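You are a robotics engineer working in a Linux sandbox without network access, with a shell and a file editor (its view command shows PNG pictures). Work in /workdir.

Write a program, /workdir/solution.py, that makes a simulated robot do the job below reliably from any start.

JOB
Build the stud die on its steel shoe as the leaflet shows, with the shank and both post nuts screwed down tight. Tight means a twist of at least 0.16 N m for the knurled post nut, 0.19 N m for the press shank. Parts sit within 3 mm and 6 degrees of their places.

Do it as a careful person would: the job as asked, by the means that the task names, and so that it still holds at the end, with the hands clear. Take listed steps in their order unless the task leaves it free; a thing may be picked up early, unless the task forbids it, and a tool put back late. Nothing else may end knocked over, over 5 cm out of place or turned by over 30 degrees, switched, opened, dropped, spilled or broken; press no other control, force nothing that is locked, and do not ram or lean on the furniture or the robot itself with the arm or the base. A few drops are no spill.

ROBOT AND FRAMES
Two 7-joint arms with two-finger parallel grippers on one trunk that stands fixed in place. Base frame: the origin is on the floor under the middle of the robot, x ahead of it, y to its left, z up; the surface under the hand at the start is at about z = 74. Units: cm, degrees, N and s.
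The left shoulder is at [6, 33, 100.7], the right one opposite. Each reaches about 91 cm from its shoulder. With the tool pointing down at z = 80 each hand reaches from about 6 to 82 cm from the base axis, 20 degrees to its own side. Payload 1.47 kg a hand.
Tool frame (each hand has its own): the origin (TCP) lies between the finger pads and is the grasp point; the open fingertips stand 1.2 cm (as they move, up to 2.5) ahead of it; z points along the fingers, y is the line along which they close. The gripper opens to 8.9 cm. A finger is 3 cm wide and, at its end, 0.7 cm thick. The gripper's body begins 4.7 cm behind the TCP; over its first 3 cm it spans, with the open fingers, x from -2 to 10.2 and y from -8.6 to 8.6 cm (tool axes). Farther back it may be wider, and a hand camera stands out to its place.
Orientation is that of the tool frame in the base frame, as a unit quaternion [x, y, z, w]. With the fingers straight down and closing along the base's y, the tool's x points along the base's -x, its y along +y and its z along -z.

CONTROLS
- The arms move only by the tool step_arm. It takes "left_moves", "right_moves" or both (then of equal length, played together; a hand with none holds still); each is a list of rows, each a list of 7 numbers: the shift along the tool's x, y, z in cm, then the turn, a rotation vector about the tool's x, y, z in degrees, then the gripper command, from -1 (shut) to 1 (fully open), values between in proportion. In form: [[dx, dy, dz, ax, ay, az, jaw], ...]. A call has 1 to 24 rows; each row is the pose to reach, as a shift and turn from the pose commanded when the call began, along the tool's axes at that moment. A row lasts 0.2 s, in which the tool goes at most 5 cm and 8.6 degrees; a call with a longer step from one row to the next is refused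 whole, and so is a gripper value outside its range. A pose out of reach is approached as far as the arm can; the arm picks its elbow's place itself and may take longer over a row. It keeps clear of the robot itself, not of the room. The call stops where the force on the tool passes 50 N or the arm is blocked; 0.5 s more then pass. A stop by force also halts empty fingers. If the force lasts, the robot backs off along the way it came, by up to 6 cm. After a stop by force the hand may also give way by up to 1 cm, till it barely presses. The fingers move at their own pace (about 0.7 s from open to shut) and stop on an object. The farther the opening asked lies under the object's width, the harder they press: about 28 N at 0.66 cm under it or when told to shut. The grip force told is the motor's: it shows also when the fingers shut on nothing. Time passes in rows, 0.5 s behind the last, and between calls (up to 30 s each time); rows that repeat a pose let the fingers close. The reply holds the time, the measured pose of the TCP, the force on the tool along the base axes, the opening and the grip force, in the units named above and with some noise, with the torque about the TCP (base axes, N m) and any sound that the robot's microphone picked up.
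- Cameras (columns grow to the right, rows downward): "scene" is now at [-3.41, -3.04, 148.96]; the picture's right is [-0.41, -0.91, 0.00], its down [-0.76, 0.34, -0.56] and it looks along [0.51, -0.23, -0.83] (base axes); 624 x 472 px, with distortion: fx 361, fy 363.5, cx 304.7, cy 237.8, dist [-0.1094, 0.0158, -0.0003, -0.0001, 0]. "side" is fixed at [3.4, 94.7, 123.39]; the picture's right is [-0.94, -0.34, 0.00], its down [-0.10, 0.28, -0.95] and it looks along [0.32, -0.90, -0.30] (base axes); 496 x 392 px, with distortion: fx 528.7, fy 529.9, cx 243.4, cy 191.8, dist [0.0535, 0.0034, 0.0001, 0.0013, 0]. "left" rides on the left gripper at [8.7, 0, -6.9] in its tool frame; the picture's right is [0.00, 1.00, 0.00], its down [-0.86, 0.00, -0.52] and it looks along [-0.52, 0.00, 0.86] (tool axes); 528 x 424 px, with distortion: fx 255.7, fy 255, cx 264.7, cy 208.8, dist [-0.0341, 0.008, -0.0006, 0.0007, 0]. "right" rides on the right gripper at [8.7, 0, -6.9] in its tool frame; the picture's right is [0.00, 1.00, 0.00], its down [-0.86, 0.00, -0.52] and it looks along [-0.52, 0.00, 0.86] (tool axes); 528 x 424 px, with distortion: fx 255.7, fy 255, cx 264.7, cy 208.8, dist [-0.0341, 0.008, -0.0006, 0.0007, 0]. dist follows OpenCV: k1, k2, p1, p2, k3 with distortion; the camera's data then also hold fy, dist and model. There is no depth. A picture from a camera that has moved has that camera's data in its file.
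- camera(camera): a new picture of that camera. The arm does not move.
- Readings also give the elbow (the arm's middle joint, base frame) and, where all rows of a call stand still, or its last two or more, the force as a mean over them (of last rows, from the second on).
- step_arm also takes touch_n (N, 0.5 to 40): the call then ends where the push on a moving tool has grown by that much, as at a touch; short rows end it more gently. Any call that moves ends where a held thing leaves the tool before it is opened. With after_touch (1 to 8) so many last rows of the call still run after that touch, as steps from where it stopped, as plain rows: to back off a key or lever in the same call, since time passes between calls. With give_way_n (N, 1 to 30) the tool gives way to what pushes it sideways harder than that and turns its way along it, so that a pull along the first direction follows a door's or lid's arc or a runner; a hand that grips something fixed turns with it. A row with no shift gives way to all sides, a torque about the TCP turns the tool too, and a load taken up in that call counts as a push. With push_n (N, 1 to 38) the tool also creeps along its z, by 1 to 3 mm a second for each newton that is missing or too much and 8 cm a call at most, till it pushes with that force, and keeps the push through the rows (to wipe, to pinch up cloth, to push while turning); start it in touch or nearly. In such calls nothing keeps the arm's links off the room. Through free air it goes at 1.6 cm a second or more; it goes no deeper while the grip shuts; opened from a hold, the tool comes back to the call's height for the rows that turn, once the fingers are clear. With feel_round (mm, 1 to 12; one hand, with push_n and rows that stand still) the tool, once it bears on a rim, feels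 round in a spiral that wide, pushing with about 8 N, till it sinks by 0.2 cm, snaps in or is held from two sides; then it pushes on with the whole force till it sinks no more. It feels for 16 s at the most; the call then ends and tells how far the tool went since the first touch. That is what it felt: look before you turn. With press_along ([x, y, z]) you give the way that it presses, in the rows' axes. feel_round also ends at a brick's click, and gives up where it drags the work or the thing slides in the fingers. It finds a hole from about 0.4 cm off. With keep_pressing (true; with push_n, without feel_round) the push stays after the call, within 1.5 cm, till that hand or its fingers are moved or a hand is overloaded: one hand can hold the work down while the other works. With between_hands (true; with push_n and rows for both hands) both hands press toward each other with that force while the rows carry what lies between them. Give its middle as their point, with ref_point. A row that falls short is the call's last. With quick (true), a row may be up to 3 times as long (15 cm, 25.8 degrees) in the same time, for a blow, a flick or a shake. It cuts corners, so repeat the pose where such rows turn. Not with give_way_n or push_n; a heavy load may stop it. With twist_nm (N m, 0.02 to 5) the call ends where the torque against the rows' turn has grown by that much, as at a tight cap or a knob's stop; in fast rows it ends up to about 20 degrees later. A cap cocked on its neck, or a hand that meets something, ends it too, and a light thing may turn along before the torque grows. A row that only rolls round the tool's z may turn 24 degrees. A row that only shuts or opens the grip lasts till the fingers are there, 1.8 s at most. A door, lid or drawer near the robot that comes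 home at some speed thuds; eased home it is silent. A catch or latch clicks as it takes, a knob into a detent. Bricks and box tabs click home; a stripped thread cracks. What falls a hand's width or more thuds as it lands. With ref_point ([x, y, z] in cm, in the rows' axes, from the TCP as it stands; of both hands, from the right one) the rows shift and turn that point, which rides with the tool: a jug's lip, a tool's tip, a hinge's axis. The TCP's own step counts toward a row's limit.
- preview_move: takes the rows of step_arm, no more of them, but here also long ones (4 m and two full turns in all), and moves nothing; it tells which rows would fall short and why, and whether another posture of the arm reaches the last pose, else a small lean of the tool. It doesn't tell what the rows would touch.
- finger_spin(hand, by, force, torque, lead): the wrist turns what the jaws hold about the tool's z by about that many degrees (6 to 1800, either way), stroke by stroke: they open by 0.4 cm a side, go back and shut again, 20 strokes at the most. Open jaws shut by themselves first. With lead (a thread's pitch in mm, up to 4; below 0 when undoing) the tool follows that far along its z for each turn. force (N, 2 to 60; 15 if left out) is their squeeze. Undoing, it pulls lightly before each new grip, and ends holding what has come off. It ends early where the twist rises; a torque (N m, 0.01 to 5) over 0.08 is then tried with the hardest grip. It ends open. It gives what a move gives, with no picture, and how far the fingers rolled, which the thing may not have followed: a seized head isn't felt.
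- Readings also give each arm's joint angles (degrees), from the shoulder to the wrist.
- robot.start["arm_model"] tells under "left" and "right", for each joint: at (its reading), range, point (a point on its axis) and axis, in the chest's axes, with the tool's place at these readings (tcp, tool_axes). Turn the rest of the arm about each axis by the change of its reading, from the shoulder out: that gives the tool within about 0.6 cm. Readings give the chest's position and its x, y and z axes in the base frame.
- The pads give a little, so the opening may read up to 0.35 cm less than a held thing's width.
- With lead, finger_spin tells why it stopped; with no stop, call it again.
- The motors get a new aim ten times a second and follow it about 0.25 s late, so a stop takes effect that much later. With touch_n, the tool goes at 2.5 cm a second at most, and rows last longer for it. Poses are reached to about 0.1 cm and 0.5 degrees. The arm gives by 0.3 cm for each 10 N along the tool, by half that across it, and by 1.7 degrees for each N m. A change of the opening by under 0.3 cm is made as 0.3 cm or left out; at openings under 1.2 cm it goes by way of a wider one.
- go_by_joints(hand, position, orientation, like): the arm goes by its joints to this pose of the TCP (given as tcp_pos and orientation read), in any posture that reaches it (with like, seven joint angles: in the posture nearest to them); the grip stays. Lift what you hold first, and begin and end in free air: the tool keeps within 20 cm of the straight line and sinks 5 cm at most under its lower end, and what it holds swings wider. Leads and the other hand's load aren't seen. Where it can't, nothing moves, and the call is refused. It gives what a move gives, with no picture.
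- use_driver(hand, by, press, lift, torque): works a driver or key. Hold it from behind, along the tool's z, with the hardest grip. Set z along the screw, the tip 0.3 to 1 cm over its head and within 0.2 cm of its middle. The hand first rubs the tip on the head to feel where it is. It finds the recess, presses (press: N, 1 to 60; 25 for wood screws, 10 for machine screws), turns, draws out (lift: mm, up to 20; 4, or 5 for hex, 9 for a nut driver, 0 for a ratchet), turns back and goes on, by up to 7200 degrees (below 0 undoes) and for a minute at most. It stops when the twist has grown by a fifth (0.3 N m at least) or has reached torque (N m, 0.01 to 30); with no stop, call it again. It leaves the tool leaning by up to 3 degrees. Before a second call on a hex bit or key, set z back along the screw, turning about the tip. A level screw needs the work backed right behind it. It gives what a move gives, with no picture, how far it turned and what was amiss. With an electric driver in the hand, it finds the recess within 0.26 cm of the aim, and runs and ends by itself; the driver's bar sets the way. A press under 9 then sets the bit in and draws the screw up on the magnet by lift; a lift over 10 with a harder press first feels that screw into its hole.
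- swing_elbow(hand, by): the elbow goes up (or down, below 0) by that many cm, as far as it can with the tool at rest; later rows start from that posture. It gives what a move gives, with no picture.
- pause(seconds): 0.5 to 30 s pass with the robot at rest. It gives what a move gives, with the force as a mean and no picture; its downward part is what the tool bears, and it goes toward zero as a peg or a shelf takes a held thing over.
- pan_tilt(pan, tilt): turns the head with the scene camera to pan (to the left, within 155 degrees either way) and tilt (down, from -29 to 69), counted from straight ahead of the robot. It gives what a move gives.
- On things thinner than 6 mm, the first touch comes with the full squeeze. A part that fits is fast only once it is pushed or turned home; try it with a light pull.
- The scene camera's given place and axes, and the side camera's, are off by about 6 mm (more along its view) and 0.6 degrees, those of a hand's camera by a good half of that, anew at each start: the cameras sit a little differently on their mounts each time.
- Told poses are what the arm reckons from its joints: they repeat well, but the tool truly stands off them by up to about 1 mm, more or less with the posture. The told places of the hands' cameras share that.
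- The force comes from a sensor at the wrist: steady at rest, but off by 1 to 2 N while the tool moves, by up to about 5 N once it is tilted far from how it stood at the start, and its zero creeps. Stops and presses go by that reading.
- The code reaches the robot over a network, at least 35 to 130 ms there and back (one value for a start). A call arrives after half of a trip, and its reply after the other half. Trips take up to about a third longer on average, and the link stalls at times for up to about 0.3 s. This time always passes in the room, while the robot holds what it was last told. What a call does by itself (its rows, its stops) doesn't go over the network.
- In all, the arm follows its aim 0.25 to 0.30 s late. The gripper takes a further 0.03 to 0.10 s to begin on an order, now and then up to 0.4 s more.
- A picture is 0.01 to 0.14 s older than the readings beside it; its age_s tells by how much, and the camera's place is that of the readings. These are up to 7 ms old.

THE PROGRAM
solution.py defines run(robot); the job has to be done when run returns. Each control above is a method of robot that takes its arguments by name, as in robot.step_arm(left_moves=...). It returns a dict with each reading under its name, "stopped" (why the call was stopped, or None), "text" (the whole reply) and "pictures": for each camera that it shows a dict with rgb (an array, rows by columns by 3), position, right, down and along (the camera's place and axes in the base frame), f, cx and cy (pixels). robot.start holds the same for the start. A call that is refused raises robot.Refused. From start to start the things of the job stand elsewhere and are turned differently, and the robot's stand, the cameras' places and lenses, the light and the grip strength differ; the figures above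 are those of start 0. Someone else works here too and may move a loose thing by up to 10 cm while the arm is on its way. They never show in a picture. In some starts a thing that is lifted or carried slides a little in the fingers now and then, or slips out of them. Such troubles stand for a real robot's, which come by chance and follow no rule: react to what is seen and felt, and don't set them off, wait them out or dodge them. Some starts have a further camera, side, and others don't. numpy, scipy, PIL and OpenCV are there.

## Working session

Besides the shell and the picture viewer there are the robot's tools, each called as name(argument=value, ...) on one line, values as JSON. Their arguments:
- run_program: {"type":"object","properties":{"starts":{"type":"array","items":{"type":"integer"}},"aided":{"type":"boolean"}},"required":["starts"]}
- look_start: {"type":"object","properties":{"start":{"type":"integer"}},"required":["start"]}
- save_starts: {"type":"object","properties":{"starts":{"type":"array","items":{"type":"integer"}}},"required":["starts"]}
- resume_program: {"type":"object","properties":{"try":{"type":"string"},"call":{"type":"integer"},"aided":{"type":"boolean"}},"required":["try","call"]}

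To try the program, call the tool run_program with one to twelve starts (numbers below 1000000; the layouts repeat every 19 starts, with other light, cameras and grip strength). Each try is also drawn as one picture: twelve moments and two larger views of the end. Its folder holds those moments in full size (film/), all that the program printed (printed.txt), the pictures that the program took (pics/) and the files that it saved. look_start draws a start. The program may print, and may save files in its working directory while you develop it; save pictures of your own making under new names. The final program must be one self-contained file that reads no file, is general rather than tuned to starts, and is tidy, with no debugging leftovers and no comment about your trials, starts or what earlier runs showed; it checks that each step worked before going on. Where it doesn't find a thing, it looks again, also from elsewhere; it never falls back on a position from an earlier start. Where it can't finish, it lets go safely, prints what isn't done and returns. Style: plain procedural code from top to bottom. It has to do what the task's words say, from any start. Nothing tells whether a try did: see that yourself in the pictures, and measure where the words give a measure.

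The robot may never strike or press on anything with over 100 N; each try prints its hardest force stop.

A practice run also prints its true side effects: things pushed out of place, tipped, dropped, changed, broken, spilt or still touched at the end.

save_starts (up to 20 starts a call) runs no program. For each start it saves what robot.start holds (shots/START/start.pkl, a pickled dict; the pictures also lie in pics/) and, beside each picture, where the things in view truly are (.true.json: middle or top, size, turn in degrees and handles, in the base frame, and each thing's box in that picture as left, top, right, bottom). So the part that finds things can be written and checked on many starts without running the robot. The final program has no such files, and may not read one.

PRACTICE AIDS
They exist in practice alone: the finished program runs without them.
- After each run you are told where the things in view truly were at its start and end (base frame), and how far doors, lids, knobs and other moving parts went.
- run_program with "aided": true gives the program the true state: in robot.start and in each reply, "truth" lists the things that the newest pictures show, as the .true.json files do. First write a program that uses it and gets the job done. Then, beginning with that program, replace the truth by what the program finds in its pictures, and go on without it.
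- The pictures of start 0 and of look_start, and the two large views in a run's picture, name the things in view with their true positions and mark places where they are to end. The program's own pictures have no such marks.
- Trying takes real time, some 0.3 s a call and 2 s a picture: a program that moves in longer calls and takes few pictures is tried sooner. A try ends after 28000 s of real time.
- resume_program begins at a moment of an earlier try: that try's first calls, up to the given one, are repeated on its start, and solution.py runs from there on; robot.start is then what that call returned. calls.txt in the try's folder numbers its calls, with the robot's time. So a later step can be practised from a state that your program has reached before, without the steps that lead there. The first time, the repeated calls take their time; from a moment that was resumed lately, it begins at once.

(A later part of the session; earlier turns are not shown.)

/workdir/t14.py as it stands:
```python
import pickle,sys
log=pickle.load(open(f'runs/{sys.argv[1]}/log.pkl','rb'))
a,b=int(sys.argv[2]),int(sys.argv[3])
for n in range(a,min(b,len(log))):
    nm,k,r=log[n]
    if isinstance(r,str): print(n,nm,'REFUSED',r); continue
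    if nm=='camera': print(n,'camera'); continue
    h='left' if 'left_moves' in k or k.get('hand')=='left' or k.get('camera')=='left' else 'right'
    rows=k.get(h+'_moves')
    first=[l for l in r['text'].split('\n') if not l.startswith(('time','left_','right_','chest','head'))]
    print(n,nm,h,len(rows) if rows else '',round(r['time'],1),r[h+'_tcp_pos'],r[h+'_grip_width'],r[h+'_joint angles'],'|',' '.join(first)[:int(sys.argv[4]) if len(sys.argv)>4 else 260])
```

View /workdir/tmp/m.png

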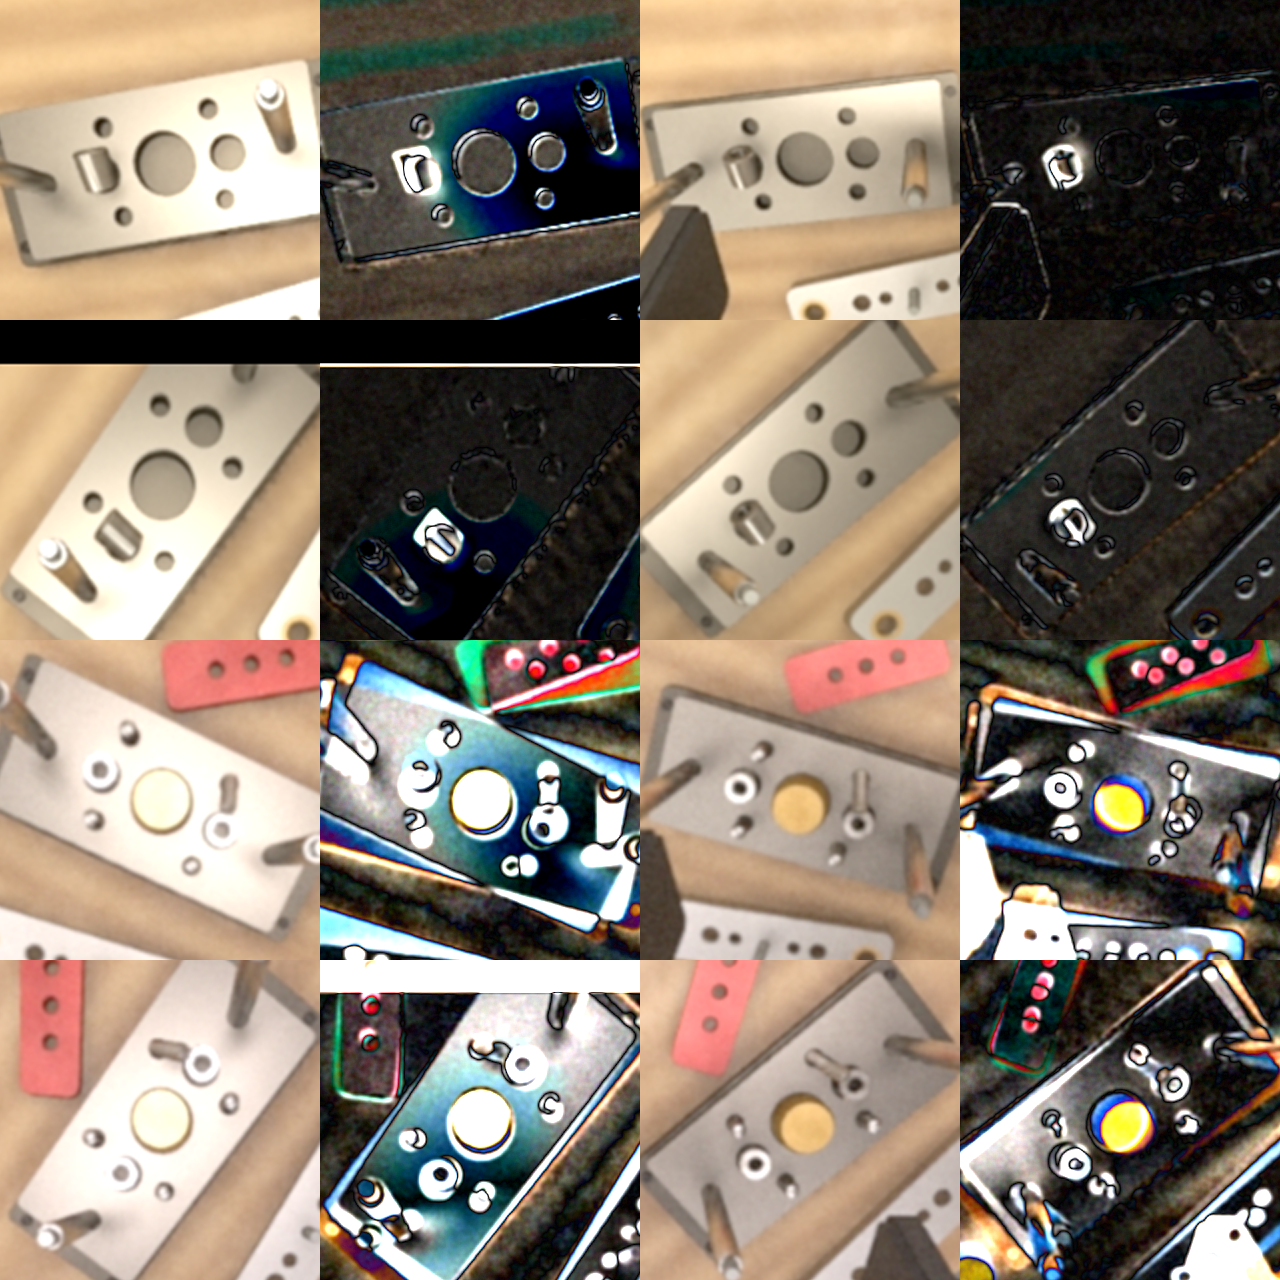

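```bash
cd /workdir; grep -A1 "force on the tool" runs/021_start81/out.txt | grep TROUBLE;  grep -B3 -A1 "refused" runs/021_start81/out.txt | cut -c1-200; n=$(grep -A1 "force on the tool" runs/021_start81/out.txt | grep TROUBLE | head -1 | cut -d' ' -f4); python3 t14.py 021_start81 $((n-3)) $((n+2)) 150;  f(){ grep -vE "^  (again|down|base|inspect)|^TROUBLE|^cal|^EMPTY|^HOME" runs/021_start$1/out.txt | sed -n "/$2/,\$p" | sed 's/np.float64//g' | cut -c1-${4:-150} | head -$3; }; echo == 82;  f 82 "^headed dowel 1163" 70
```

```text
TROUBLE at call 667 1310.9 [52.89 -7.29 90.1 ] 2.97
TROUBLE at call 695 1356.9 [53.07 -7.36 88.91] 2.87
  sight nest pin left 50 0.0 110 5.0 0.73 1.0 [0.06 0.06] 4.5
  down [0.03 0.03 0.  ] None
  grip 1.19 [ 0.54 -0.    4.48] [0.2, 0.2, 0.2] [107.8, -54.5, -113.6, 136.0, 9.5, 10.7, -95.8]
go_by_joints was refused: it found no way there; nothing moved; looking again
TROUBLE at call 349 625.5 [ 42.97  11.86 108.04] 1.19
664 step_arm left 7 1300.8 [41.3, 22.77, 105.0] 8.89 [4.7, -38.4, 9.2, 142.9, 8.1, 55.6, -6.6] | left joints allow a turn about the tool's z of: [230.0, -230.0]
665 camera
666 step_arm left 10 1307.4 [29.95, 52.01, 108.07] 8.89 [-24.4, -34.5, -9.9, 128.7, -5.7, 85.1, 6.3] | left joints allow a turn about the tool's z of: [260.0, -260.0]
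667 step_arm right 20 1310.9 [52.89, -7.29, 90.1] 2.97 [25.0, 16.6, 4.3, 106.9, -1.9, 57.4, -36.4] | right joints allow a turn about the tool's z of: [220.0, -140.0] stops so far: 1, the hardest at 50 N stopped in row 15 (right hand): the force on the
668 step_arm right 3 1312.0 [52.74, -7.34, 94.03] 2.97 [24.7, 13.8, 4.6, 104.1, -1.5, 62.7, -36.7] | right joints allow a turn about the tool's z of: [220.0, -140.0] stops so far: 1, the hardest at 50 N
== 82
headed dowel 1163.1 call 579
  sight headed dowel right 0 0.0 260 0.1 0.95 0.96 [ 0.01 -0.04] -0.0
  grip 1.57 [ 0.  -0.   5.7] [0.7, 0.5, 0.8] [-0.7, 68.6, 64.5, 69.1, -60.1, 76.0, -20.6]
INJECT headed dowel [60.95, 4.02, 89.95] 0.0
the part slipped out of the fingers; looking again
  strays headed dowel [(True, [67.6, 4.3, 74.0], 190.0, 0.44, 0.44), (False, [61.6, 11.9, 75.8], 0.0, 0.39, 0.28), (False, [68.9, 4.9, 74.0], 0.0, 0.3
  truth {(67.5, 4.0, 74.7): 84}
  sight headed dowel left 0 0.0 190 0.6 0.48 1.0 [-0.06 -0.3 ] 1.5
  grip 1.59 [2.31 0.   2.22] [0.7, -0.2, 0.7] [19.4, 56.0, 9.7, 66.4, -9.4, 58.5, 41.3]
  stood True [-0.01 -0.06 -0.01]
  sight headed dowel right 50 0.0 -223 4.2 0.6 1.0 [0.18 0.12] -10.5
  grip 1.0 [0.72 0.   5.02] [0.4, 0.4, 0.3] [-64.4, -73.9, 111.4, 110.4, 24.0, 54.1, 94.6]
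the headed dowel was not gripped; looking again
  strays headed dowel [(False, [63.6, 27.2, 74.0], 0.0, 0.56, 0.48), (False, [56.3, 11.0, 75.8], 0.0, 0.43, 0.4), (False, [62.0, 11.0, 75.8], 0.0, 0.3
  truth {(46.2, -3.8, 74.7): 84}
  sight headed dowel left 0 -0.9 90 4.2 0.35 0.38 [ 0.76 -0.32] 0.0
  grip 0.0 [-0.89  0.    5.71] [0.9, -0.2, 0.6] [-4.9, 34.9, 13.6, 98.8, -10.5, 47.4, -76.6]
the headed dowel was not gripped; looking again
  strays headed dowel [(False, [55.8, -14.5, 84.8], 0.0, 0.47, (0.42)), (False, [79.7, -3.6, 74.0], 0.0, 0.41, (0.33)), (False, [61.2, 12.7, 75.8], 0.
  truth {(46.2, -3.8, 74.7): 84}
  sight headed dowel right 0 0.0 240 1.9 0.42 0.54 [0.27 0.24] -0.0
  grip 0.0 [-0.04 -0.    5.68] [0.3, 0.0, 0.3] [26.1, 15.9, -6.1, 107.4, 1.9, 56.9, -40.8]
the headed dowel was not gripped; looking again
  strays headed dowel [(True, [46.1, -3.8, 74.0], 310.0, 0.47, (0.27)), (True, [60.7, 29.0, 74.0], 10.0, 0.44, (0.23)), (True, [58.1, 29.0, 74.0], 170
  truth {(46.2, -3.8, 74.7): 84}
  sight headed dowel right 0 0.0 310 0.2 0.55 1.0 [0.   0.12] -1.5
  grip 1.57 [ 2.28 -0.    2.19] [0.1, -0.1, 0.0] [65.2, 27.3, -29.5, 121.5, 22.5, 36.5, -108.6]
  stood True [-0.04 -0.03  0.02]
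  sight headed dowel right 50 0.0 -181 4.0 0.68 1.0 [-0.24  0.  ] 3.0
  grip 1.57 [ 0.71 -0.    4.92] [0.5, -0.3, 0.5] [69.5, 4.9, -25.9, 160.2, -127.9, 38.0, 165.7]
  stood True [0.01 0.   0.1 ]
  sight headed dowel right 0 0.0 200 0.0 0.75 0.75 [ 0.04 -0.04] 129.0
  grip 1.59 [-0.04 -0.    5.72] [0.4, 0.4, 0.3] [80.0, -1.4, -59.4, 150.5, -2.7, 30.3, 3.1]
  held [-0.02 -0.02 -0.  ] [ 0.81 -0.  ] [0.7, 0.53, 0.31, 0.35]
  in -0.0 [ 0.06 -0.01]
  check 0.79 0.58 [-0.01  0.03] -90.1
headed dowel 1508.6 call 759
  sight headed dowel right 0 0.0 210 0.0 0.9 0.67 [0.03 0.07] -0.0
  grip 1.59 [-0.04  0.    5.78] [0.6, 0.2, 0.5] [31.0, 44.0, 0.0, 81.1, 0.1, 54.9, 1.0]
  held [-0.02  0.01 -0.  ] [ 0.6 -0. ] [0.86, 0.69, 0.31, 0.3]
  in 0.01 [-0.01  0.02]
  check 0.78 0.62 [0.03 0.02] -90.1
shank 1575.4 call 791
  sight shank right 0 0.0 130 0.0 0.62 1.0 [-0.36 -0.12] 7.5
  end shade 0.01
  sight shank right 0 0.0 498 0.0 0.68 1.0 [0.12 0.06] -1.5
  grip 2.48 [-2.3   0.    1.56] [0.1, 0.4, 0.6] [-4.3, 8.8, -19.5, 145.8, 7.0, 25.8, 14.1]
  stood True [ 0.05 -0.03  0.  ]
  sight shank right 50 0.0 -68 4.4 0.72 1.0 [0.3 0. ] -1.5
  grip 2.43 [1.29 0.   4.36] [-0.1, -0.2, 0.8] [84.6, -69.3, -109.7, 120.3, -27.8, 74.0, -111.9]
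the part slipped out of the fingers; looking again
  strays shank [(True, [40.6, -38.0, 74.0], 110.0, 0.65, 0.64), (False, [55.1, -34.6, 84.8], 0.0, 0.41, 0.26), (False, [59.8, 0.4, 75.8], 0.0, 0.42, 0
  truth {}
  sight shank right 0 0.0 110 0.1 0.68 1.0 [-0.24  0.12] 0.0
  end shade 0.03
  sight shank right 50 0.0 290 4.4 0.73 1.0 [ 0.06 -0.12] 0.0
  grip 2.43 [ 1.3  -0.    4.41] [0.6, -0.5, 0.5] [87.0, -63.8, -112.8, 120.5, -22.1, 71.5, -116.0]
the part slipped out of the fingers; looking again
  strays shank [(True, [41.0, -44.3, 74.0], 100.0, 0.62, 0.61), (False, [66.3, 27.0, 74.0], 0.0, 0.53, 0.42), (False, [63.6, 27.1, 74.0], 0.0, 0.59, 0
  truth {}
  sight shank right 0 0.0 100 0.1 0.72 1.0 [-0.36  0.06] 7.5
  end shade 1.52
  sight shank right 50 0.0 108 4.1 0.66 1.0 [ 0.18 -0.18] 0.0
  grip 2.48 [1.23 0.   4.41] [0.6, 1.0, 0.2] [-1.7, 9.4, 9.0, 153.6, -85.8, 50.7, 157.7]
  stood True [-0.03  0.04 -0.1 ]
  sight shank right 0 0.0 180 0.0 0.85 0.41 [-0.04  0.02] 241.6
  grip 2.48 [-0.   -0.    5.11] [1.0, 0.2, 0.2] [23.3, -4.2, -25.5, 155.5, -3.7, 28.3, 1.0]
  held [-0.02  0.    0.01] [ 0.34 -0.  ] [0.9, 0.58, 0.6, 0.01]
  in 1.01 [-0.01  0.  ]
  spin None 360.0 [ 54.94 -25.04  92.65] [0.5, 0.5, 0.0]
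```

```bash
cd /workdir && cat build.sh && wc -l src/*.py && cat src/a_base.py
```

```text
cd /workdir && cat src/[a-z]_*.py > die.py
  231 src/a_base.py
  203 src/b_see.py
  124 src/c_shapes.py
  237 src/d_survey.py
  604 src/e_handle.py
 1399 total
"""Builds the stud die on its shoe, step by step as the leaflet shows.

The hand cameras are first calibrated on the shoe's pockets and on their own
fingers, and the table is surveyed. Each part is then looked at from close by,
gripped, measured in the fingers against its seat, lowered by touch and checked.
Lengths are in cm and angles in degrees. A tool pose is a position, a yaw (at 0
the camera is on the robot's side) and a tilt (above 0 the camera's side is up).
"""
from contextlib import suppress
from types import SimpleNamespace as Record

import cv2
import numpy as np
from scipy.optimize import least_squares
from scipy.spatial.transform import Rotation

TABLE = 74.0
HANDS = ("right", "left")
SHOULDER = {"right": np.array([6.0, -33.0, 100.7]), "left": np.array([6.0, 33.0, 100.7])}
MIRROR = {"right": 1, "left": -1}
OPEN = 8.88
HIGH = 105.0
UP = np.array([0.0, 0.0, 1.0])
CAMERA_AT = np.array([8.664, 0.0, -6.923])
CAMERA_AXES = np.array([[0.0, 1.0, 0.0], [-0.85591, 0.0, -0.51713], [-0.51713, 0.0, 0.85591]])


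class Trouble(Exception):
    """A step did not go as it should."""


class OutOfReach(Trouble):
    """The arm fell short of a pose."""


# ---------------------------------------------------------------- geometry

def wrap(angle):
    return (angle + 180.0) % 360.0 - 180.0


def turned(vector):
    """The rotation matrix of a rotation vector."""
    return cv2.Rodrigues(np.radians(np.asarray(vector, float)))[0]


def heading(angle):
    return np.array([np.cos(np.radians(angle)), np.sin(np.radians(angle)), 0.0])


def at_height(point, z):
    return np.array([point[0], point[1], z], float)


def distance(a, b):
    """The distance between two points as seen from above."""
    return float(np.hypot(a[0] - b[0], a[1] - b[1]))


def bearing(hand, point):
    return np.degrees(np.arctan2(point[1] - SHOULDER[hand][1], point[0] - SHOULDER[hand][0]))


def tool_axes(yaw, tilt):
    return turned([0, 0, yaw]) @ turned([0, tilt, 0]) @ np.diag([-1.0, 1.0, -1.0])


def wrist_turn(hand, point, yaw):
    """How far the last joint stands from its middle with the tool at this yaw."""
    return wrap(bearing(hand, point) - yaw - 180.0)


def fingertip(opening):
    """How far the fingertips stand ahead of the TCP."""
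    return np.sqrt(5.5 ** 2 - (opening / 2 - 0.9) ** 2) - 2.97


def reaches(hand, position, yaw, tilt):
    """Whether the arm gets its wrist to where this tool pose needs it."""
    along = tool_axes(yaw, tilt)[:, 2]
    flange = position - 26.9 * along - SHOULDER[hand]
    across = flange - (flange @ along) * along
    return 15.0 < np.linalg.norm(flange - 7.6 * across / np.linalg.norm(across)) < 64.0


def within_reach(hand, position, turn, tilt):
    """The nearest position on the way to the shoulder that the tool reaches, and the yaw there."""
    yaw = bearing(hand, position) - 180.0 - turn
    position = np.array(position, float)
    while distance(position, SHOULDER[hand]) > 30 and not reaches(hand, position, yaw, tilt):
        position -= heading(bearing(hand, position))
    return position, yaw


def box_points(x, y, z, spacing=0.4):
    """Points all over the faces of a box given by its three ranges."""
    ticks = [np.linspace(low, high, int(np.ceil((high - low) / spacing)) + 1) for low, high in (x, y, z)]
    points = np.stack(np.meshgrid(*ticks, indexing="ij"), -1)
    outer = np.ones(points.shape[:3], bool)
    outer[1:-1, 1:-1, 1:-1] = False
    return points[outer]


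def finger_boxes(opening):
    """Boxes in the tool frame that hold the fingers and their links."""
    tip, half = fingertip(opening), opening / 2
    boxes = []
    for wide, thick, z in ((1.6, 0.7, (tip - 1.0, tip)), (1.6, 1.35, (tip - 3.2, tip - 1.0)),
                           (1.7, 2.4, (tip - 4.6, tip - 3.2)), (1.7, 3.3, (tip - 5.6, tip - 4.6)),
                           (2.0, min(5.0, 8.7 - half), (-8.5, tip - 5.6))):
        boxes += [((-wide, wide), (half, half + thick), z), ((-wide, wide), (-half - thick, -half), z)]
    return boxes


# ------------------------------------------------------------------ motion

def tcp(job, hand):
    return np.array(job.reading[hand + "_tcp_pos"], float)


def read_pose(job, hand):
    return tcp(job, hand), Rotation.from_quat(job.reading[hand + "_orientation"]).as_matrix()


def attitude(axes):
    """The yaw and tilt of a tool's axes."""
    yaw = np.degrees(np.arctan2(-axes[0, 1], axes[1, 1]))
    return yaw, np.degrees(np.arctan2(-axes[:, 2] @ heading(yaw), -axes[2, 2]))


def opening_of(job, hand):
    return job.reading[hand + "_grip_width"]


def command(job, control, **arguments):
    """Works one of the robot's controls and keeps its readings."""
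    try:
        job.reading = getattr(job.robot, control)(**arguments)
    except job.robot.Refused as refusal:
        raise Trouble("%s was refused: %s" % (control, refusal)) from None


def follow(job, hand, poses, **options):
    """Plays (position, axes) poses as rows; tells whether a touch or a force stopped them.

    Rows count from the pose last commanded, which is reckoned in job.aim and drawn toward the readings.
    """
    jaw = float(np.clip(job.opening[hand] / (OPEN / 2) - 1, -1, 1))
    for first in range(0, len(poses), 24):
        batch, (origin, axes) = poses[first:first + 24], job.aim[hand]
        rows = [[*(axes.T @ (position - origin)).tolist(),
                 *Rotation.from_matrix(axes.T @ aim).as_rotvec(degrees=True).tolist(), jaw] for position, aim in batch]
        command(job, "step_arm", **{hand + "_moves": rows}, **options)
        job.aim[hand] = read_pose(job, hand)
        if "left the tool" in job.reading["text"]:
            job.held = None
            raise Trouble("the part slipped out of the fingers")
        if "out of reach" in job.reading["text"]:
            raise OutOfReach("the %s arm fell short" % hand)
        job.aim[hand] = batch[-1]
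        if job.reading["stopped"]:
            position, axes = min(batch, key=lambda pose: np.linalg.norm(pose[0] - tcp(job, hand)))
            job.aim[hand] = at_height(position, tcp(job, hand)[2]), axes
            break
    (position, axes), (seen_position, seen_axes) = job.aim[hand], read_pose(job, hand)
    shift, turn = seen_position - position, Rotation.from_matrix(axes.T @ seen_axes).as_rotvec(degrees=True)
    if np.linalg.norm(shift) > 0.3 or np.linalg.norm(turn) > 1.2:
        job.aim[hand] = seen_position, seen_axes
    elif "touch_n" not in options:
        job.aim[hand] = position + 0.35 * shift, axes @ turned(0.25 * turn)
    return bool(job.reading["stopped"])


def straight_line(hand, start, goal, stride):
    """Poses between two (position, turn, tilt) poses, near enough to each other to be rows."""
    yaws = [bearing(hand, position) - 180.0 - turn for position, turn, _ in (start, goal)]
    count = int(max(1, np.ceil(np.linalg.norm(goal[0] - start[0]) / stride),
                    np.ceil(np.hypot(yaws[1] - yaws[0], goal[2] - start[2]) / 8.0)))
    return [(start[0] + (goal[0] - start[0]) * share,
             tool_axes(yaws[0] + (yaws[1] - yaws[0]) * share, start[2] + (goal[2] - start[2]) * share))
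            for share in np.arange(1, count + 1) / count]


def stance(job, hand):
    """The tool's present (position, turn, tilt)."""
    position, (yaw, tilt) = job.aim[hand][0], attitude(job.aim[hand][1])
    last_joint = job.reading[hand + "_joint angles"][6] * MIRROR[hand]
    return position, last_joint + wrap(wrist_turn(hand, position, yaw) - last_joint), tilt


def pass_through(job, hand, poses):
    """Plays poses that lie in free air, and lets the tool come to rest at the last."""
    if follow(job, hand, poses + poses[-1:] * 2):
        raise Trouble("the %s arm was stopped on its way: %s" % (hand, job.reading["stopped"]))


def glide(job, hand, position, yaw, tilt, stride=4.5):
    """Moves the tool in a straight line through free air."""
    goal = np.array(position, float), wrist_turn(hand, position, yaw), tilt
    pass_through(job, hand, straight_line(hand, stance(job, hand), goal, stride))


def unfold(job, hand, position, tilt):
    """Goes by the joints to a pose in free air, with the elbow straight above the arm's line."""
    angle = bearing(hand, position)
    command(job, "go_by_joints", hand=hand, position=[float(value) for value in position],
            orientation=Rotation.from_matrix(tool_axes(angle - 180.0, tilt)).as_quat().tolist(),
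            like=[float(MIRROR[hand] * angle), -10, 0, 115, 0, 65, 0])
    job.aim[hand] = read_pose(job, hand)


def rise(job, hand, z):
    """Takes the tool up to a height, or as far as the arm gets."""
    position, turn, tilt = stance(job, hand)
    if position[2] < z - 0.5:
        with suppress(OutOfReach):
            glide(job, hand, *within_reach(hand, at_height(position, z), turn, tilt), tilt)


def with_room_to_move(job, hand, goal, move):
    """Makes a move; if that winds the arm up to a joint's end, it is unfolded high over the table and the move made anew."""
    with suppress(OutOfReach):
        move()
        if np.abs(job.reading[hand + "_joint angles"][:3]).max() < 152:
            return
    rise(job, hand, HIGH + 3)
    reach = np.clip(distance(goal, SHOULDER[hand]), 36.0, 46.0)
    unfold(job, hand, at_height(SHOULDER[hand] + reach * heading(bearing(hand, goal)), HIGH + 5), stance(job, hand)[2])
    move()
```

```bash
cd /workdir && cat src/b_see.py src/c_shapes.py
```

```text
# ------------------------------------------------------------------ seeing

def look(job, hand):
    """A picture from a hand's camera, freed of distortion, with its colours set against the wood's."""
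    picture = job.robot.camera(camera=hand)["pictures"][hand]
    lens = np.array([[picture["f"], 0, picture["cx"]], [0, picture["fy"], picture["cy"]], [0, 0, 1]], float)
    rows, columns = picture["rgb"].shape[:2]
    maps = cv2.initUndistortRectifyMap(lens, np.array(picture["dist"], float), None, lens, (columns, rows), cv2.CV_32F)
    image = cv2.GaussianBlur(cv2.remap(picture["rgb"].astype(np.float32) / 255, *maps, cv2.INTER_CUBIC), (0, 0), 0.7)
    seen_axes = np.array([picture["right"], picture["down"], picture["along"]], float)
    view = Record(hand=hand, lens=lens, image=image, mount=job.mount[hand], position=tcp(job, hand),
                  axes=Rotation.from_matrix(seen_axes.T @ CAMERA_AXES).as_matrix())

    free = np.zeros((rows, columns), np.uint8)
    free[3:rows - 34, 3:-3] = 1
    for x, y, z in finger_boxes(opening_of(job, hand)):
        corners = box_points((x[0] - 0.1, x[1] + 0.1), (y[0] - 0.1, y[1] + 0.1), z, 9) @ view.axes.T + view.position
        cv2.fillConvexPoly(free, cv2.convexHull(project(view, corners).astype(np.int32)), 0)
    view.free = free

    logs = np.log(np.maximum(image, 0) + 0.03)
    warmth, redness = logs[..., 0] - logs[..., 2], logs[..., 0] - logs[..., 1]
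    wood = (free > 0) & (warmth > 0.45) & (redness > 0.2 * warmth) & (redness < 0.55 * warmth)
    if wood.mean() > 0.04:
        job.wood[hand] = np.median(logs[wood], 0)
    pixels = np.stack([*np.meshgrid(np.arange(columns), np.arange(rows)), np.ones((rows, columns))], -1)
    rays = pixels @ np.linalg.inv(lens).T @ seen_axes
    steepness = np.clip(-rays[..., 2] / np.linalg.norm(rays, axis=2), 0, 1)
    view.layers = np.dstack([logs - job.wood[hand], free * steepness ** 4]).astype(np.float32)
    globals().get("VIEWS", []).append(view)  # DEV
    return view


def camera_matrix(view, mount=None):
    """The 3 x 4 projection of a view; mount is the camera's shift and turn on the gripper."""
    mount = view.mount if mount is None else mount
    axes = CAMERA_AXES @ turned(mount[3:]).T @ view.axes.T
    return view.lens @ np.column_stack([axes, -axes @ (view.position + view.axes @ (CAMERA_AT + mount[:3]))])


def project(view, points, mount=None):
    matrix = camera_matrix(view, mount)
    scaled = points @ matrix[:, :3].T + matrix[:, 3]
    return scaled[:, :2] / np.maximum(scaled[:, 2:], 1e-3)


def blank_out(view, points):
    """Has a view disregard what lies behind the convex hull of some points."""
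    ahead = points[points @ camera_matrix(view)[2, :3] + camera_matrix(view)[2, 3] > 1.0]
    if len(ahead):
        cv2.fillConvexPoly(view.free, cv2.convexHull(project(view, ahead).astype(np.int32)), 0)
        view.layers[..., 3] *= view.free


def from_above(view, z, corner, size, cell):
    """A view's colours and weights on a level grid at height z; columns run along x, rows along y."""
    grid = np.array([[cell, 0, corner[0]], [0, cell, corner[1]], [0, 0, z], [0, 0, 1]])
    return cv2.warpPerspective(view.layers, camera_matrix(view) @ grid, size,
                               flags=cv2.INTER_LINEAR | cv2.WARP_INVERSE_MAP)


def likeness(colours, tint):
    """How much colours, given as logarithms against the wood's, look like a named tint: 0 to 1."""
    light = colours.mean(-1)
    cool, red = colours[..., 2] - colours[..., 0], colours[..., 0] - colours[..., 1]
    if tint == "wood":
        margin = np.minimum(np.minimum((0.24 - np.abs(cool)) / 0.1, (0.13 - np.abs(red)) / 0.06), (light + 0.8) / 0.2)
    elif tint == "steel":
        margin = np.minimum((cool - 0.15) / 0.2, (1.2 - cool) / 0.2)
    elif tint == "dark":
        margin = np.minimum((-0.25 - light) / 0.3, (1.2 - cool) / 0.2)
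    elif tint == "blue":
        margin = (cool - 0.9) / 0.3
    elif tint == "red":
        margin = (red - 0.25) / 0.2
    else:
        margin = np.minimum((0.05 - cool) / 0.15 + np.maximum(light, 0) / 0.15, (0.15 - red) / 0.1)
    return np.clip(margin, 0, 1)


def evidence(views, z, corner, size, cell, tint):
    """Edge directions (as doubled angles) and a tint's likeness at height z, as a mean over views."""
    total, weight = np.zeros((size[1], size[0], 3), np.float32), np.full((size[1], size[0], 1), 0.02, np.float32)
    for view in views:
        patch = from_above(view, z, corner, size, cell)
        share = cv2.erode(patch[..., 3], np.ones((3, 3)))[..., None]
        if share.any():
            height = view.position[2] + 8.0 - z
            dx, dy = (cv2.Sobel(patch, -1, *order, scale=height / (2040 * cell))[..., :3] for order in ((1, 0), (0, 1)))
            xx, yy, xy = (dx * dx).sum(2), (dy * dy).sum(2), (dx * dy).sum(2)
            strength = xx + yy + 0.05 ** 2
            total += share * np.dstack([(xx - yy) / strength, 2 * xy / strength, likeness(patch[..., :3], tint)])
            weight += share
    return total / weight


def ring(x, y, z, radius, count=None):
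    """Edge samples of a level circle: rows of a point and a tangent."""
    angles = np.linspace(0, 2 * np.pi, count or int(16 + 12 * radius), endpoint=False)
    cos, sin, flat = np.cos(angles), np.sin(angles), np.zeros(len(angles))
    return np.column_stack([x + radius * cos, y + radius * sin, z + flat, -sin, cos, flat])


def segment(start, end, count):
    start, end = np.array(start, float), np.array(end, float)
    return np.column_stack([np.linspace(start, end, count), np.tile((end - start) / np.linalg.norm(end - start), (count, 1))])


def outline(length, width, z, inset=0.5):
    """Edge samples of a level rectangle that is long along x, without its corners."""
    x, y = length / 2, width / 2
    sides = [segment((inset - x, sign * y, z), (x - inset, sign * y, z), int(2 * length)) for sign in (1, -1)]
    ends = [segment((sign * x, inset - y, z), (sign * x, y - inset, z), int(4 * width)) for sign in (1, -1)]
    return np.vstack(sides + ends)


def placed(edges, position, axes):
    return np.column_stack([edges[:, :3] @ axes.T + position, edges[:, 3:] @ axes.T])


def search(views, shape, centre, span, floor=TABLE, yaws=None, cell=None, count=1):
    """The best places of a shape that rests on a floor, within span of centre: records, best first."""
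    yaws, cell = shape.yaws if yaws is None else yaws, cell or shape.cell
    margin = int(np.linalg.norm(np.vstack([shape.edges, shape.around])[:, :2], axis=1).max() / cell) + 2
    half = np.ceil(np.broadcast_to(span, 2) / cell).astype(int)
    corner = np.array(centre[:2]) - (half + margin) * cell
    size = tuple(int(value) for value in 2 * (half + margin) + 1)
    field = evidence(views, floor + shape.edges[0, 2], corner, size, cell, shape.tint)
    scores = []
    for yaw in yaws:
        template = np.zeros((2 * margin + 1, 2 * margin + 1, 3), np.float32)
        edges, face, around = (placed(samples, 0, turned([0, 0, yaw])) for samples in (shape.edges, shape.face, shape.around))
        doubled = -(edges[:, 3] + 1j * edges[:, 4]) ** 2 * 0.7 / len(edges)
        for samples, channel, value in ((edges, 0, doubled.real), (edges, 1, doubled.imag), (face, 2, 0.3 / len(face)),
                                        (around, 2, -0.4 / max(len(around), 1))):
            column, row = (np.round(samples[:, :2] / cell).astype(int) + margin).T
            np.add.at(template, (row, column, channel), value)
        scores.append(cv2.matchTemplate(field, template, cv2.TM_CCORR))
    best, best_yaw = np.max(scores, 0), np.argmax(scores, 0)
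    found = []
    for _ in range(count):
        row, column = np.unravel_index(best.argmax(), best.shape)
        found.append(Record(score=float(best[row, column]), yaw=float(yaws[best_yaw[row, column]]),
                            position=at_height(corner + (np.array([column, row]) + margin) * cell, floor)))
        cv2.circle(best, (int(column), int(row)), int(2.0 / cell), -1.0, -1)
    return found


def nearest_edges(view, pixels, normals, reach, polarity):
    """The strongest edge within reach of each pixel along its normal, and whether there is one.

    Where polarity is not 0 it tells whether the picture has to get brighter or darker along the normal.
    """
    steps = np.arange(-reach - 1, reach + 1.01, 0.25)
    lines = pixels[:, None] + steps[None, :, None] * normals[:, None]
    tangents = (normals @ [[0, 1], [-1, 0]])[:, None]
    profiles = sum(cv2.remap(view.image, (lines + side * tangents).astype(np.float32), None, cv2.INTER_CUBIC)
                   for side in (-1, 0, 1)) / 3
    slopes = profiles[:, 4:] - profiles[:, :-4]
    strength = np.linalg.norm(slopes, axis=2) * (np.reshape(polarity, (-1, 1)) * slopes.sum(2) >= 0)
    peak, each = np.clip(strength.argmax(1), 2, strength.shape[1] - 3), np.arange(len(pixels))
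    before, top, after = (strength[each, peak + shift] for shift in (-2, 0, 2))
    offsets = steps[2:-2][peak] + 0.25 * (before - after) / np.minimum(before - 2 * top + after, -1e-9)
    return pixels + offsets[:, None] * normals, (top > before) & (top > after) & (top > 0.012)


def fit_edges(views, model, guess, spread, reaches=(3, 2, 1.5), polarity=0, on_fingers=False):
    """Fits a model's numbers to the edges in views; gives them and the share of its edges that is seen.

    model(numbers, view) gives the edge samples and the camera's mount; spread is how far each
    number is expected to lie from its guess.
    """
    guess, spread = np.array(guess, float), np.array(spread, float)

    def misses(change):
        parts = []
        for view, (edge, normal, good) in zip(views, sightings):
            edges, mount = model(guess + change * spread, view)
            parts.append(((project(view, edges[good, :3], mount) - edge[good]) * normal[good]).sum(1))
        return np.concatenate(parts)

    def costs(change):
        errors = misses(change)
        return np.concatenate([np.sign(errors) * scale * np.sqrt(np.log1p((errors / scale) ** 2)), 0.7 * change])

    change = np.zeros(len(guess))
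    for reach in reaches:
        sightings, visible, scale = [], 0, max(0.3, reach / 4)
        for view in views:
            edges, mount = model(guess + change * spread, view)
            pixels = project(view, edges[:, :3], mount)
            normal = (project(view, edges[:, :3] + 0.01 * edges[:, 3:], mount) - pixels) @ [[0, -1], [1, 0]]
            normal /= np.linalg.norm(normal, axis=1, keepdims=True) + 1e-12
            edge, good = nearest_edges(view, pixels, normal, reach, polarity)
            clipped = np.clip(pixels, 0, np.array(view.free.shape[::-1]) - 1)
            column, row = clipped.astype(int).T
            inside = (clipped == pixels).all(1) if on_fingers else view.free[row, column] > 0
            sightings.append((edge, normal, good & inside))
            visible += inside.sum()
        change = least_squares(costs, change, method="lm", diff_step=None, max_nfev=60 * len(guess)).x
    return guess + change * spread, float((np.abs(misses(change)) < 0.8).sum() / max(visible, 10))


# ---------------------------------------------------------------- the parts

NOTHING = np.zeros((0, 6))


def flat(length, width, height, tint, depth=None, holes=()):
    """A block that is long along x; depth is how far below its top the fingertips go."""
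    return Record(edges=np.vstack([outline(length, width, height), *holes]), face=outline(length - 1.0, width - 1.0, height),
                  around=NOTHING, foot=NOTHING, round=False, length=length, width=width, height=height, tint=tint,
                  depth=depth, cell=0.2, yaws=np.arange(0, 180, 3.0))


def upright(width, height, tint, depth, rims, foot):
    """A round part that stands on end; rims and foot are the (radius, height) of its top's edges and its lowest edge."""
    outer, inner = rims[0][0], rims[-1][0]
    face = [(outer + inner) / 2] if len(rims) > 1 else [0.3 * outer, 0.55 * outer, 0.8 * outer]
    return Record(edges=np.vstack([ring(0, 0, z, radius) for radius, z in rims]), foot=ring(0, 0, foot[1], foot[0], 96)[34:63],
                  face=np.vstack([ring(0, 0, height, radius) for radius in face]), around=NOTHING,
                  round=True, length=width, width=width, height=height, tint=tint, depth=depth, cell=0.1, yaws=(0.0,))


def on_its_side(shape, lanes, steps=(), grooves=(), slope=0.0):
    """A round part that lies with its top toward x and raised by slope.

    lanes tell where its outline, gleams and shades run along it, in radii from its axis; a mirroring
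    part shows no outline. steps are the (radius, end) of its narrower lengths from the foot on, and
    grooves the places of lines across it.
    """
    half, (radii, ends) = shape.height / 2, zip(*steps, (shape.width / 2, shape.height))
    height, breadth, margin = (1.0, 0.8, 0.45) if 1 in lanes else (1.8, 0.45, 1.1)
    z = height * np.mean(radii)

    def along(share, beyond, inset):
        return [segment((start + inset - half, y, z), (end - inset - half, y, z), int(5 * (end - start)))
                for radius, start, end in zip(radii, (0, *ends), ends) for y in (share * radius + beyond) * np.array([1, -1])]

    def across(x, share):
        radius = radii[0 if x < 0 else -1]
        return segment((x, -share * radius, z), (x, share * radius, z), int(10 * radius))

    edges = [line for lane in lanes for line in along(lane, 0, 0.3)] + [across(x, breadth) for x in (-half, half, *grooves)]
    around = along(1, margin, 0.1) + [across(sign * (half + margin + 0.2), 1) for sign in (1, -1)]
    return Record(edges=np.vstack(edges), face=np.vstack(along(0.35, 0, 0.4)), around=np.vstack(around), round=False,
                  length=shape.height, width=shape.width, height=shape.width, tint=shape.tint, slope=slope,
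                  cell=0.15, yaws=np.arange(0, 360 if steps else 180, 10.0))


POCKETS = np.vstack([ring(0, 0, 2.39, 2.25)] + [ring(x, 0, 2.39, 1.305) for x in (4.6, -4.6)]
                    + [ring(x, y, 2.39, 0.685) for x in (3.8, -3.8) for y in (3.1, -3.1)])
SHOE = flat(22.6, 10.5, 2.4, "steel", holes=[POCKETS])
RACK = flat(16.0, 7.0, 1.8, "dark")
LEAFLET = Record(edges=segment((-21, 0, 0), (21, 0, 0), 100), tint="steel", around=NOTHING, cell=0.2, yaws=np.arange(-130, -50, 1.0),
                 face=np.vstack([segment((-21, y, 0), (21, y, 0), 100) for y in (0.4, 0.8)]))
SHAPES = {
    "punch plate": flat(21.6, 5.4, 1.3, "steel", 1.05, [ring(side * x, 0, 1.3, radius) for side in (1, -1)
                                                        for x, radius in ((8.8, 0.88), (4.6, 0.756), (2.5, 0.545))]),
    "keeper plate": flat(12.4, 4.4, 1.0, "red", 0.8, [ring(x, 0, 1.0, 0.54) for x in (-2.5, 0, 2.5)]),
    "die spring": upright(3.15, 4.5, "blue", 1.8, [(1.576, 4.46), (0.864, 4.46)], (1.575, 0.08)),
    "bronze pilot": upright(4.3, 3.2, "gold", 1.6, [(1.85, 3.2)], (2.15, 0.13)),
    "post nut": upright(2.75, 1.2, "steel", 1.0, [(1.35, 1.24), (0.52, 1.19)], (1.375, 0.06)),
    "stop collar": upright(3.0, 2.5, "dark", 1.3, [(1.496, 2.44), (0.943, 2.5)], (1.5, 0.06)),
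    "anvil": upright(2.4, 2.6, "steel", 1.0, [(1.1, 2.6), (0.54, 2.42)], (1.2, 0.05)),
    "shank": upright(2.5, 4.15, "steel", 1.6, [(1.1, 4.15)], (1.25, 0.05)),
    "headed dowel": upright(1.6, 4.2, "gold", 1.0, [(0.72, 4.2)], (0.5, 0.25)),
    "nest pin": upright(1.2, 3.4, "steel", 1.1, [(0.5, 3.2)], (0.6, 0.1)),
    "punch": upright(2.16, 4.9, "dark", 0.85, [(1.055, 4.9)], (0.45, 0.1)),
}
LYING = {kind: on_its_side(SHAPES[kind], **looks) for kind, looks in {
    "die spring": dict(lanes=(1,)), "bronze pilot": dict(lanes=(0.5, 1)), "stop collar": dict(lanes=(0.5, 1)),
    "anvil": dict(lanes=(0.4, 0.85)), "shank": dict(lanes=(0.4, 0.85), grooves=(-0.25, 0.25)),
    "nest pin": dict(lanes=(0.5, 0.7)), "headed dowel": dict(lanes=(1,), steps=[(0.5, 3.0)], slope=6.0),
    "punch": dict(lanes=(1,), steps=[(0.47, 1.1), (0.7, 3.9)], slope=8.0)}.items()}
RACKED = ("headed dowel", "nest pin", "punch")
SCREWED = ("shank", "post nut")
POST_TOP = 14.45
STUD_TOP = 4.3
FINGER_EDGES = np.vstack([samples * [1, side, 1, side, 1, side] for side in (1, -1) for samples in (
    segment((1.593, 4.95, 0.95), (1.593, 4.65, 0.95), 5), segment((0.9, 4.4, 0.99), (-1.2, 4.4, 0.99), 12),
    segment((-1.5, 4.452, 0.55), (-1.5, 4.452, -2.45), 20), segment((1.5, 5.212, -0.1), (1.5, 5.212, 0.75), 8),
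    segment((1.5, 5.318, -2.25), (1.5, 5.3, -0.55), 14))])


def seats(kind, places, foot, mouth, base):
    """Where parts go: places along and across the base, the height of the part's foot when it is home,
    and the height at which the foot meets what takes it."""
    return [Record(kind=kind, along=along, across=across, foot=TABLE + foot, mouth=TABLE + mouth, base=base,
                   part=None, visited=False, fast=kind not in SCREWED) for along, across in places]


def leaflet_steps():
    posts = [(8.8, 0), (-8.8, 0)]
    return (seats("anvil", [(4.6, 0), (-4.6, 0)], 1.3, 2.5, "pockets") + seats("bronze pilot", [(0, 0)], 1.3, 2.5, "pockets")
            + seats("nest pin", [(3.8, 3.1), (3.8, -3.1), (-3.8, 3.1), (-3.8, -3.1)], 1.3, 2.5, "pockets")
            + seats("stop collar", posts, 2.5, POST_TOP, "posts") + seats("die spring", posts, 5.0, POST_TOP, "posts")
            + seats("punch plate", [(0, 0)], 9.5, POST_TOP, "posts")
            + seats("punch", [(4.6, 0), (-4.6, 0)], 6.9, 10.8, "punch plate")
            + seats("keeper plate", [(0, 0)], 11.8, 13.8, "punch plate")
            + seats("headed dowel", [(2.5, 0), (-2.5, 0)], 9.8, 12.8, "keeper plate")
            + seats("shank", [(0, 0)], 12.7, 13.7, "keeper plate") + seats("post nut", posts, 13.3, POST_TOP, "posts"))


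def own_point(thing, along, across, z):
    """A point given along and across a thing, at height z."""
    return at_height(thing.position + along * heading(thing.yaw) + across * heading(thing.yaw + 90), z)


def covers(thing, length, width, point):
    """Whether a point lies in a rectangle round a thing."""
    offset = point - thing.position
    return abs(offset @ heading(thing.yaw)) < length / 2 and abs(offset @ heading(thing.yaw + 90)) < width / 2


def loose(kind, found, lying=False, stray=False, perched=False):
    """The record of a part that was found; a stray one has been moved, and a perched one is stuck above its seat.

    read tells whether its top is known from its foot, and tries lists the tool's (tilt, yaw) in attempts to take it.
    """
    return Record(**vars(found), kind=kind, lying=lying, stray=stray, perched=perched, read=kind != "shank", tries=[])


def shape_of(part):
    return LYING[part.kind] if part.lying else SHAPES[part.kind]
```

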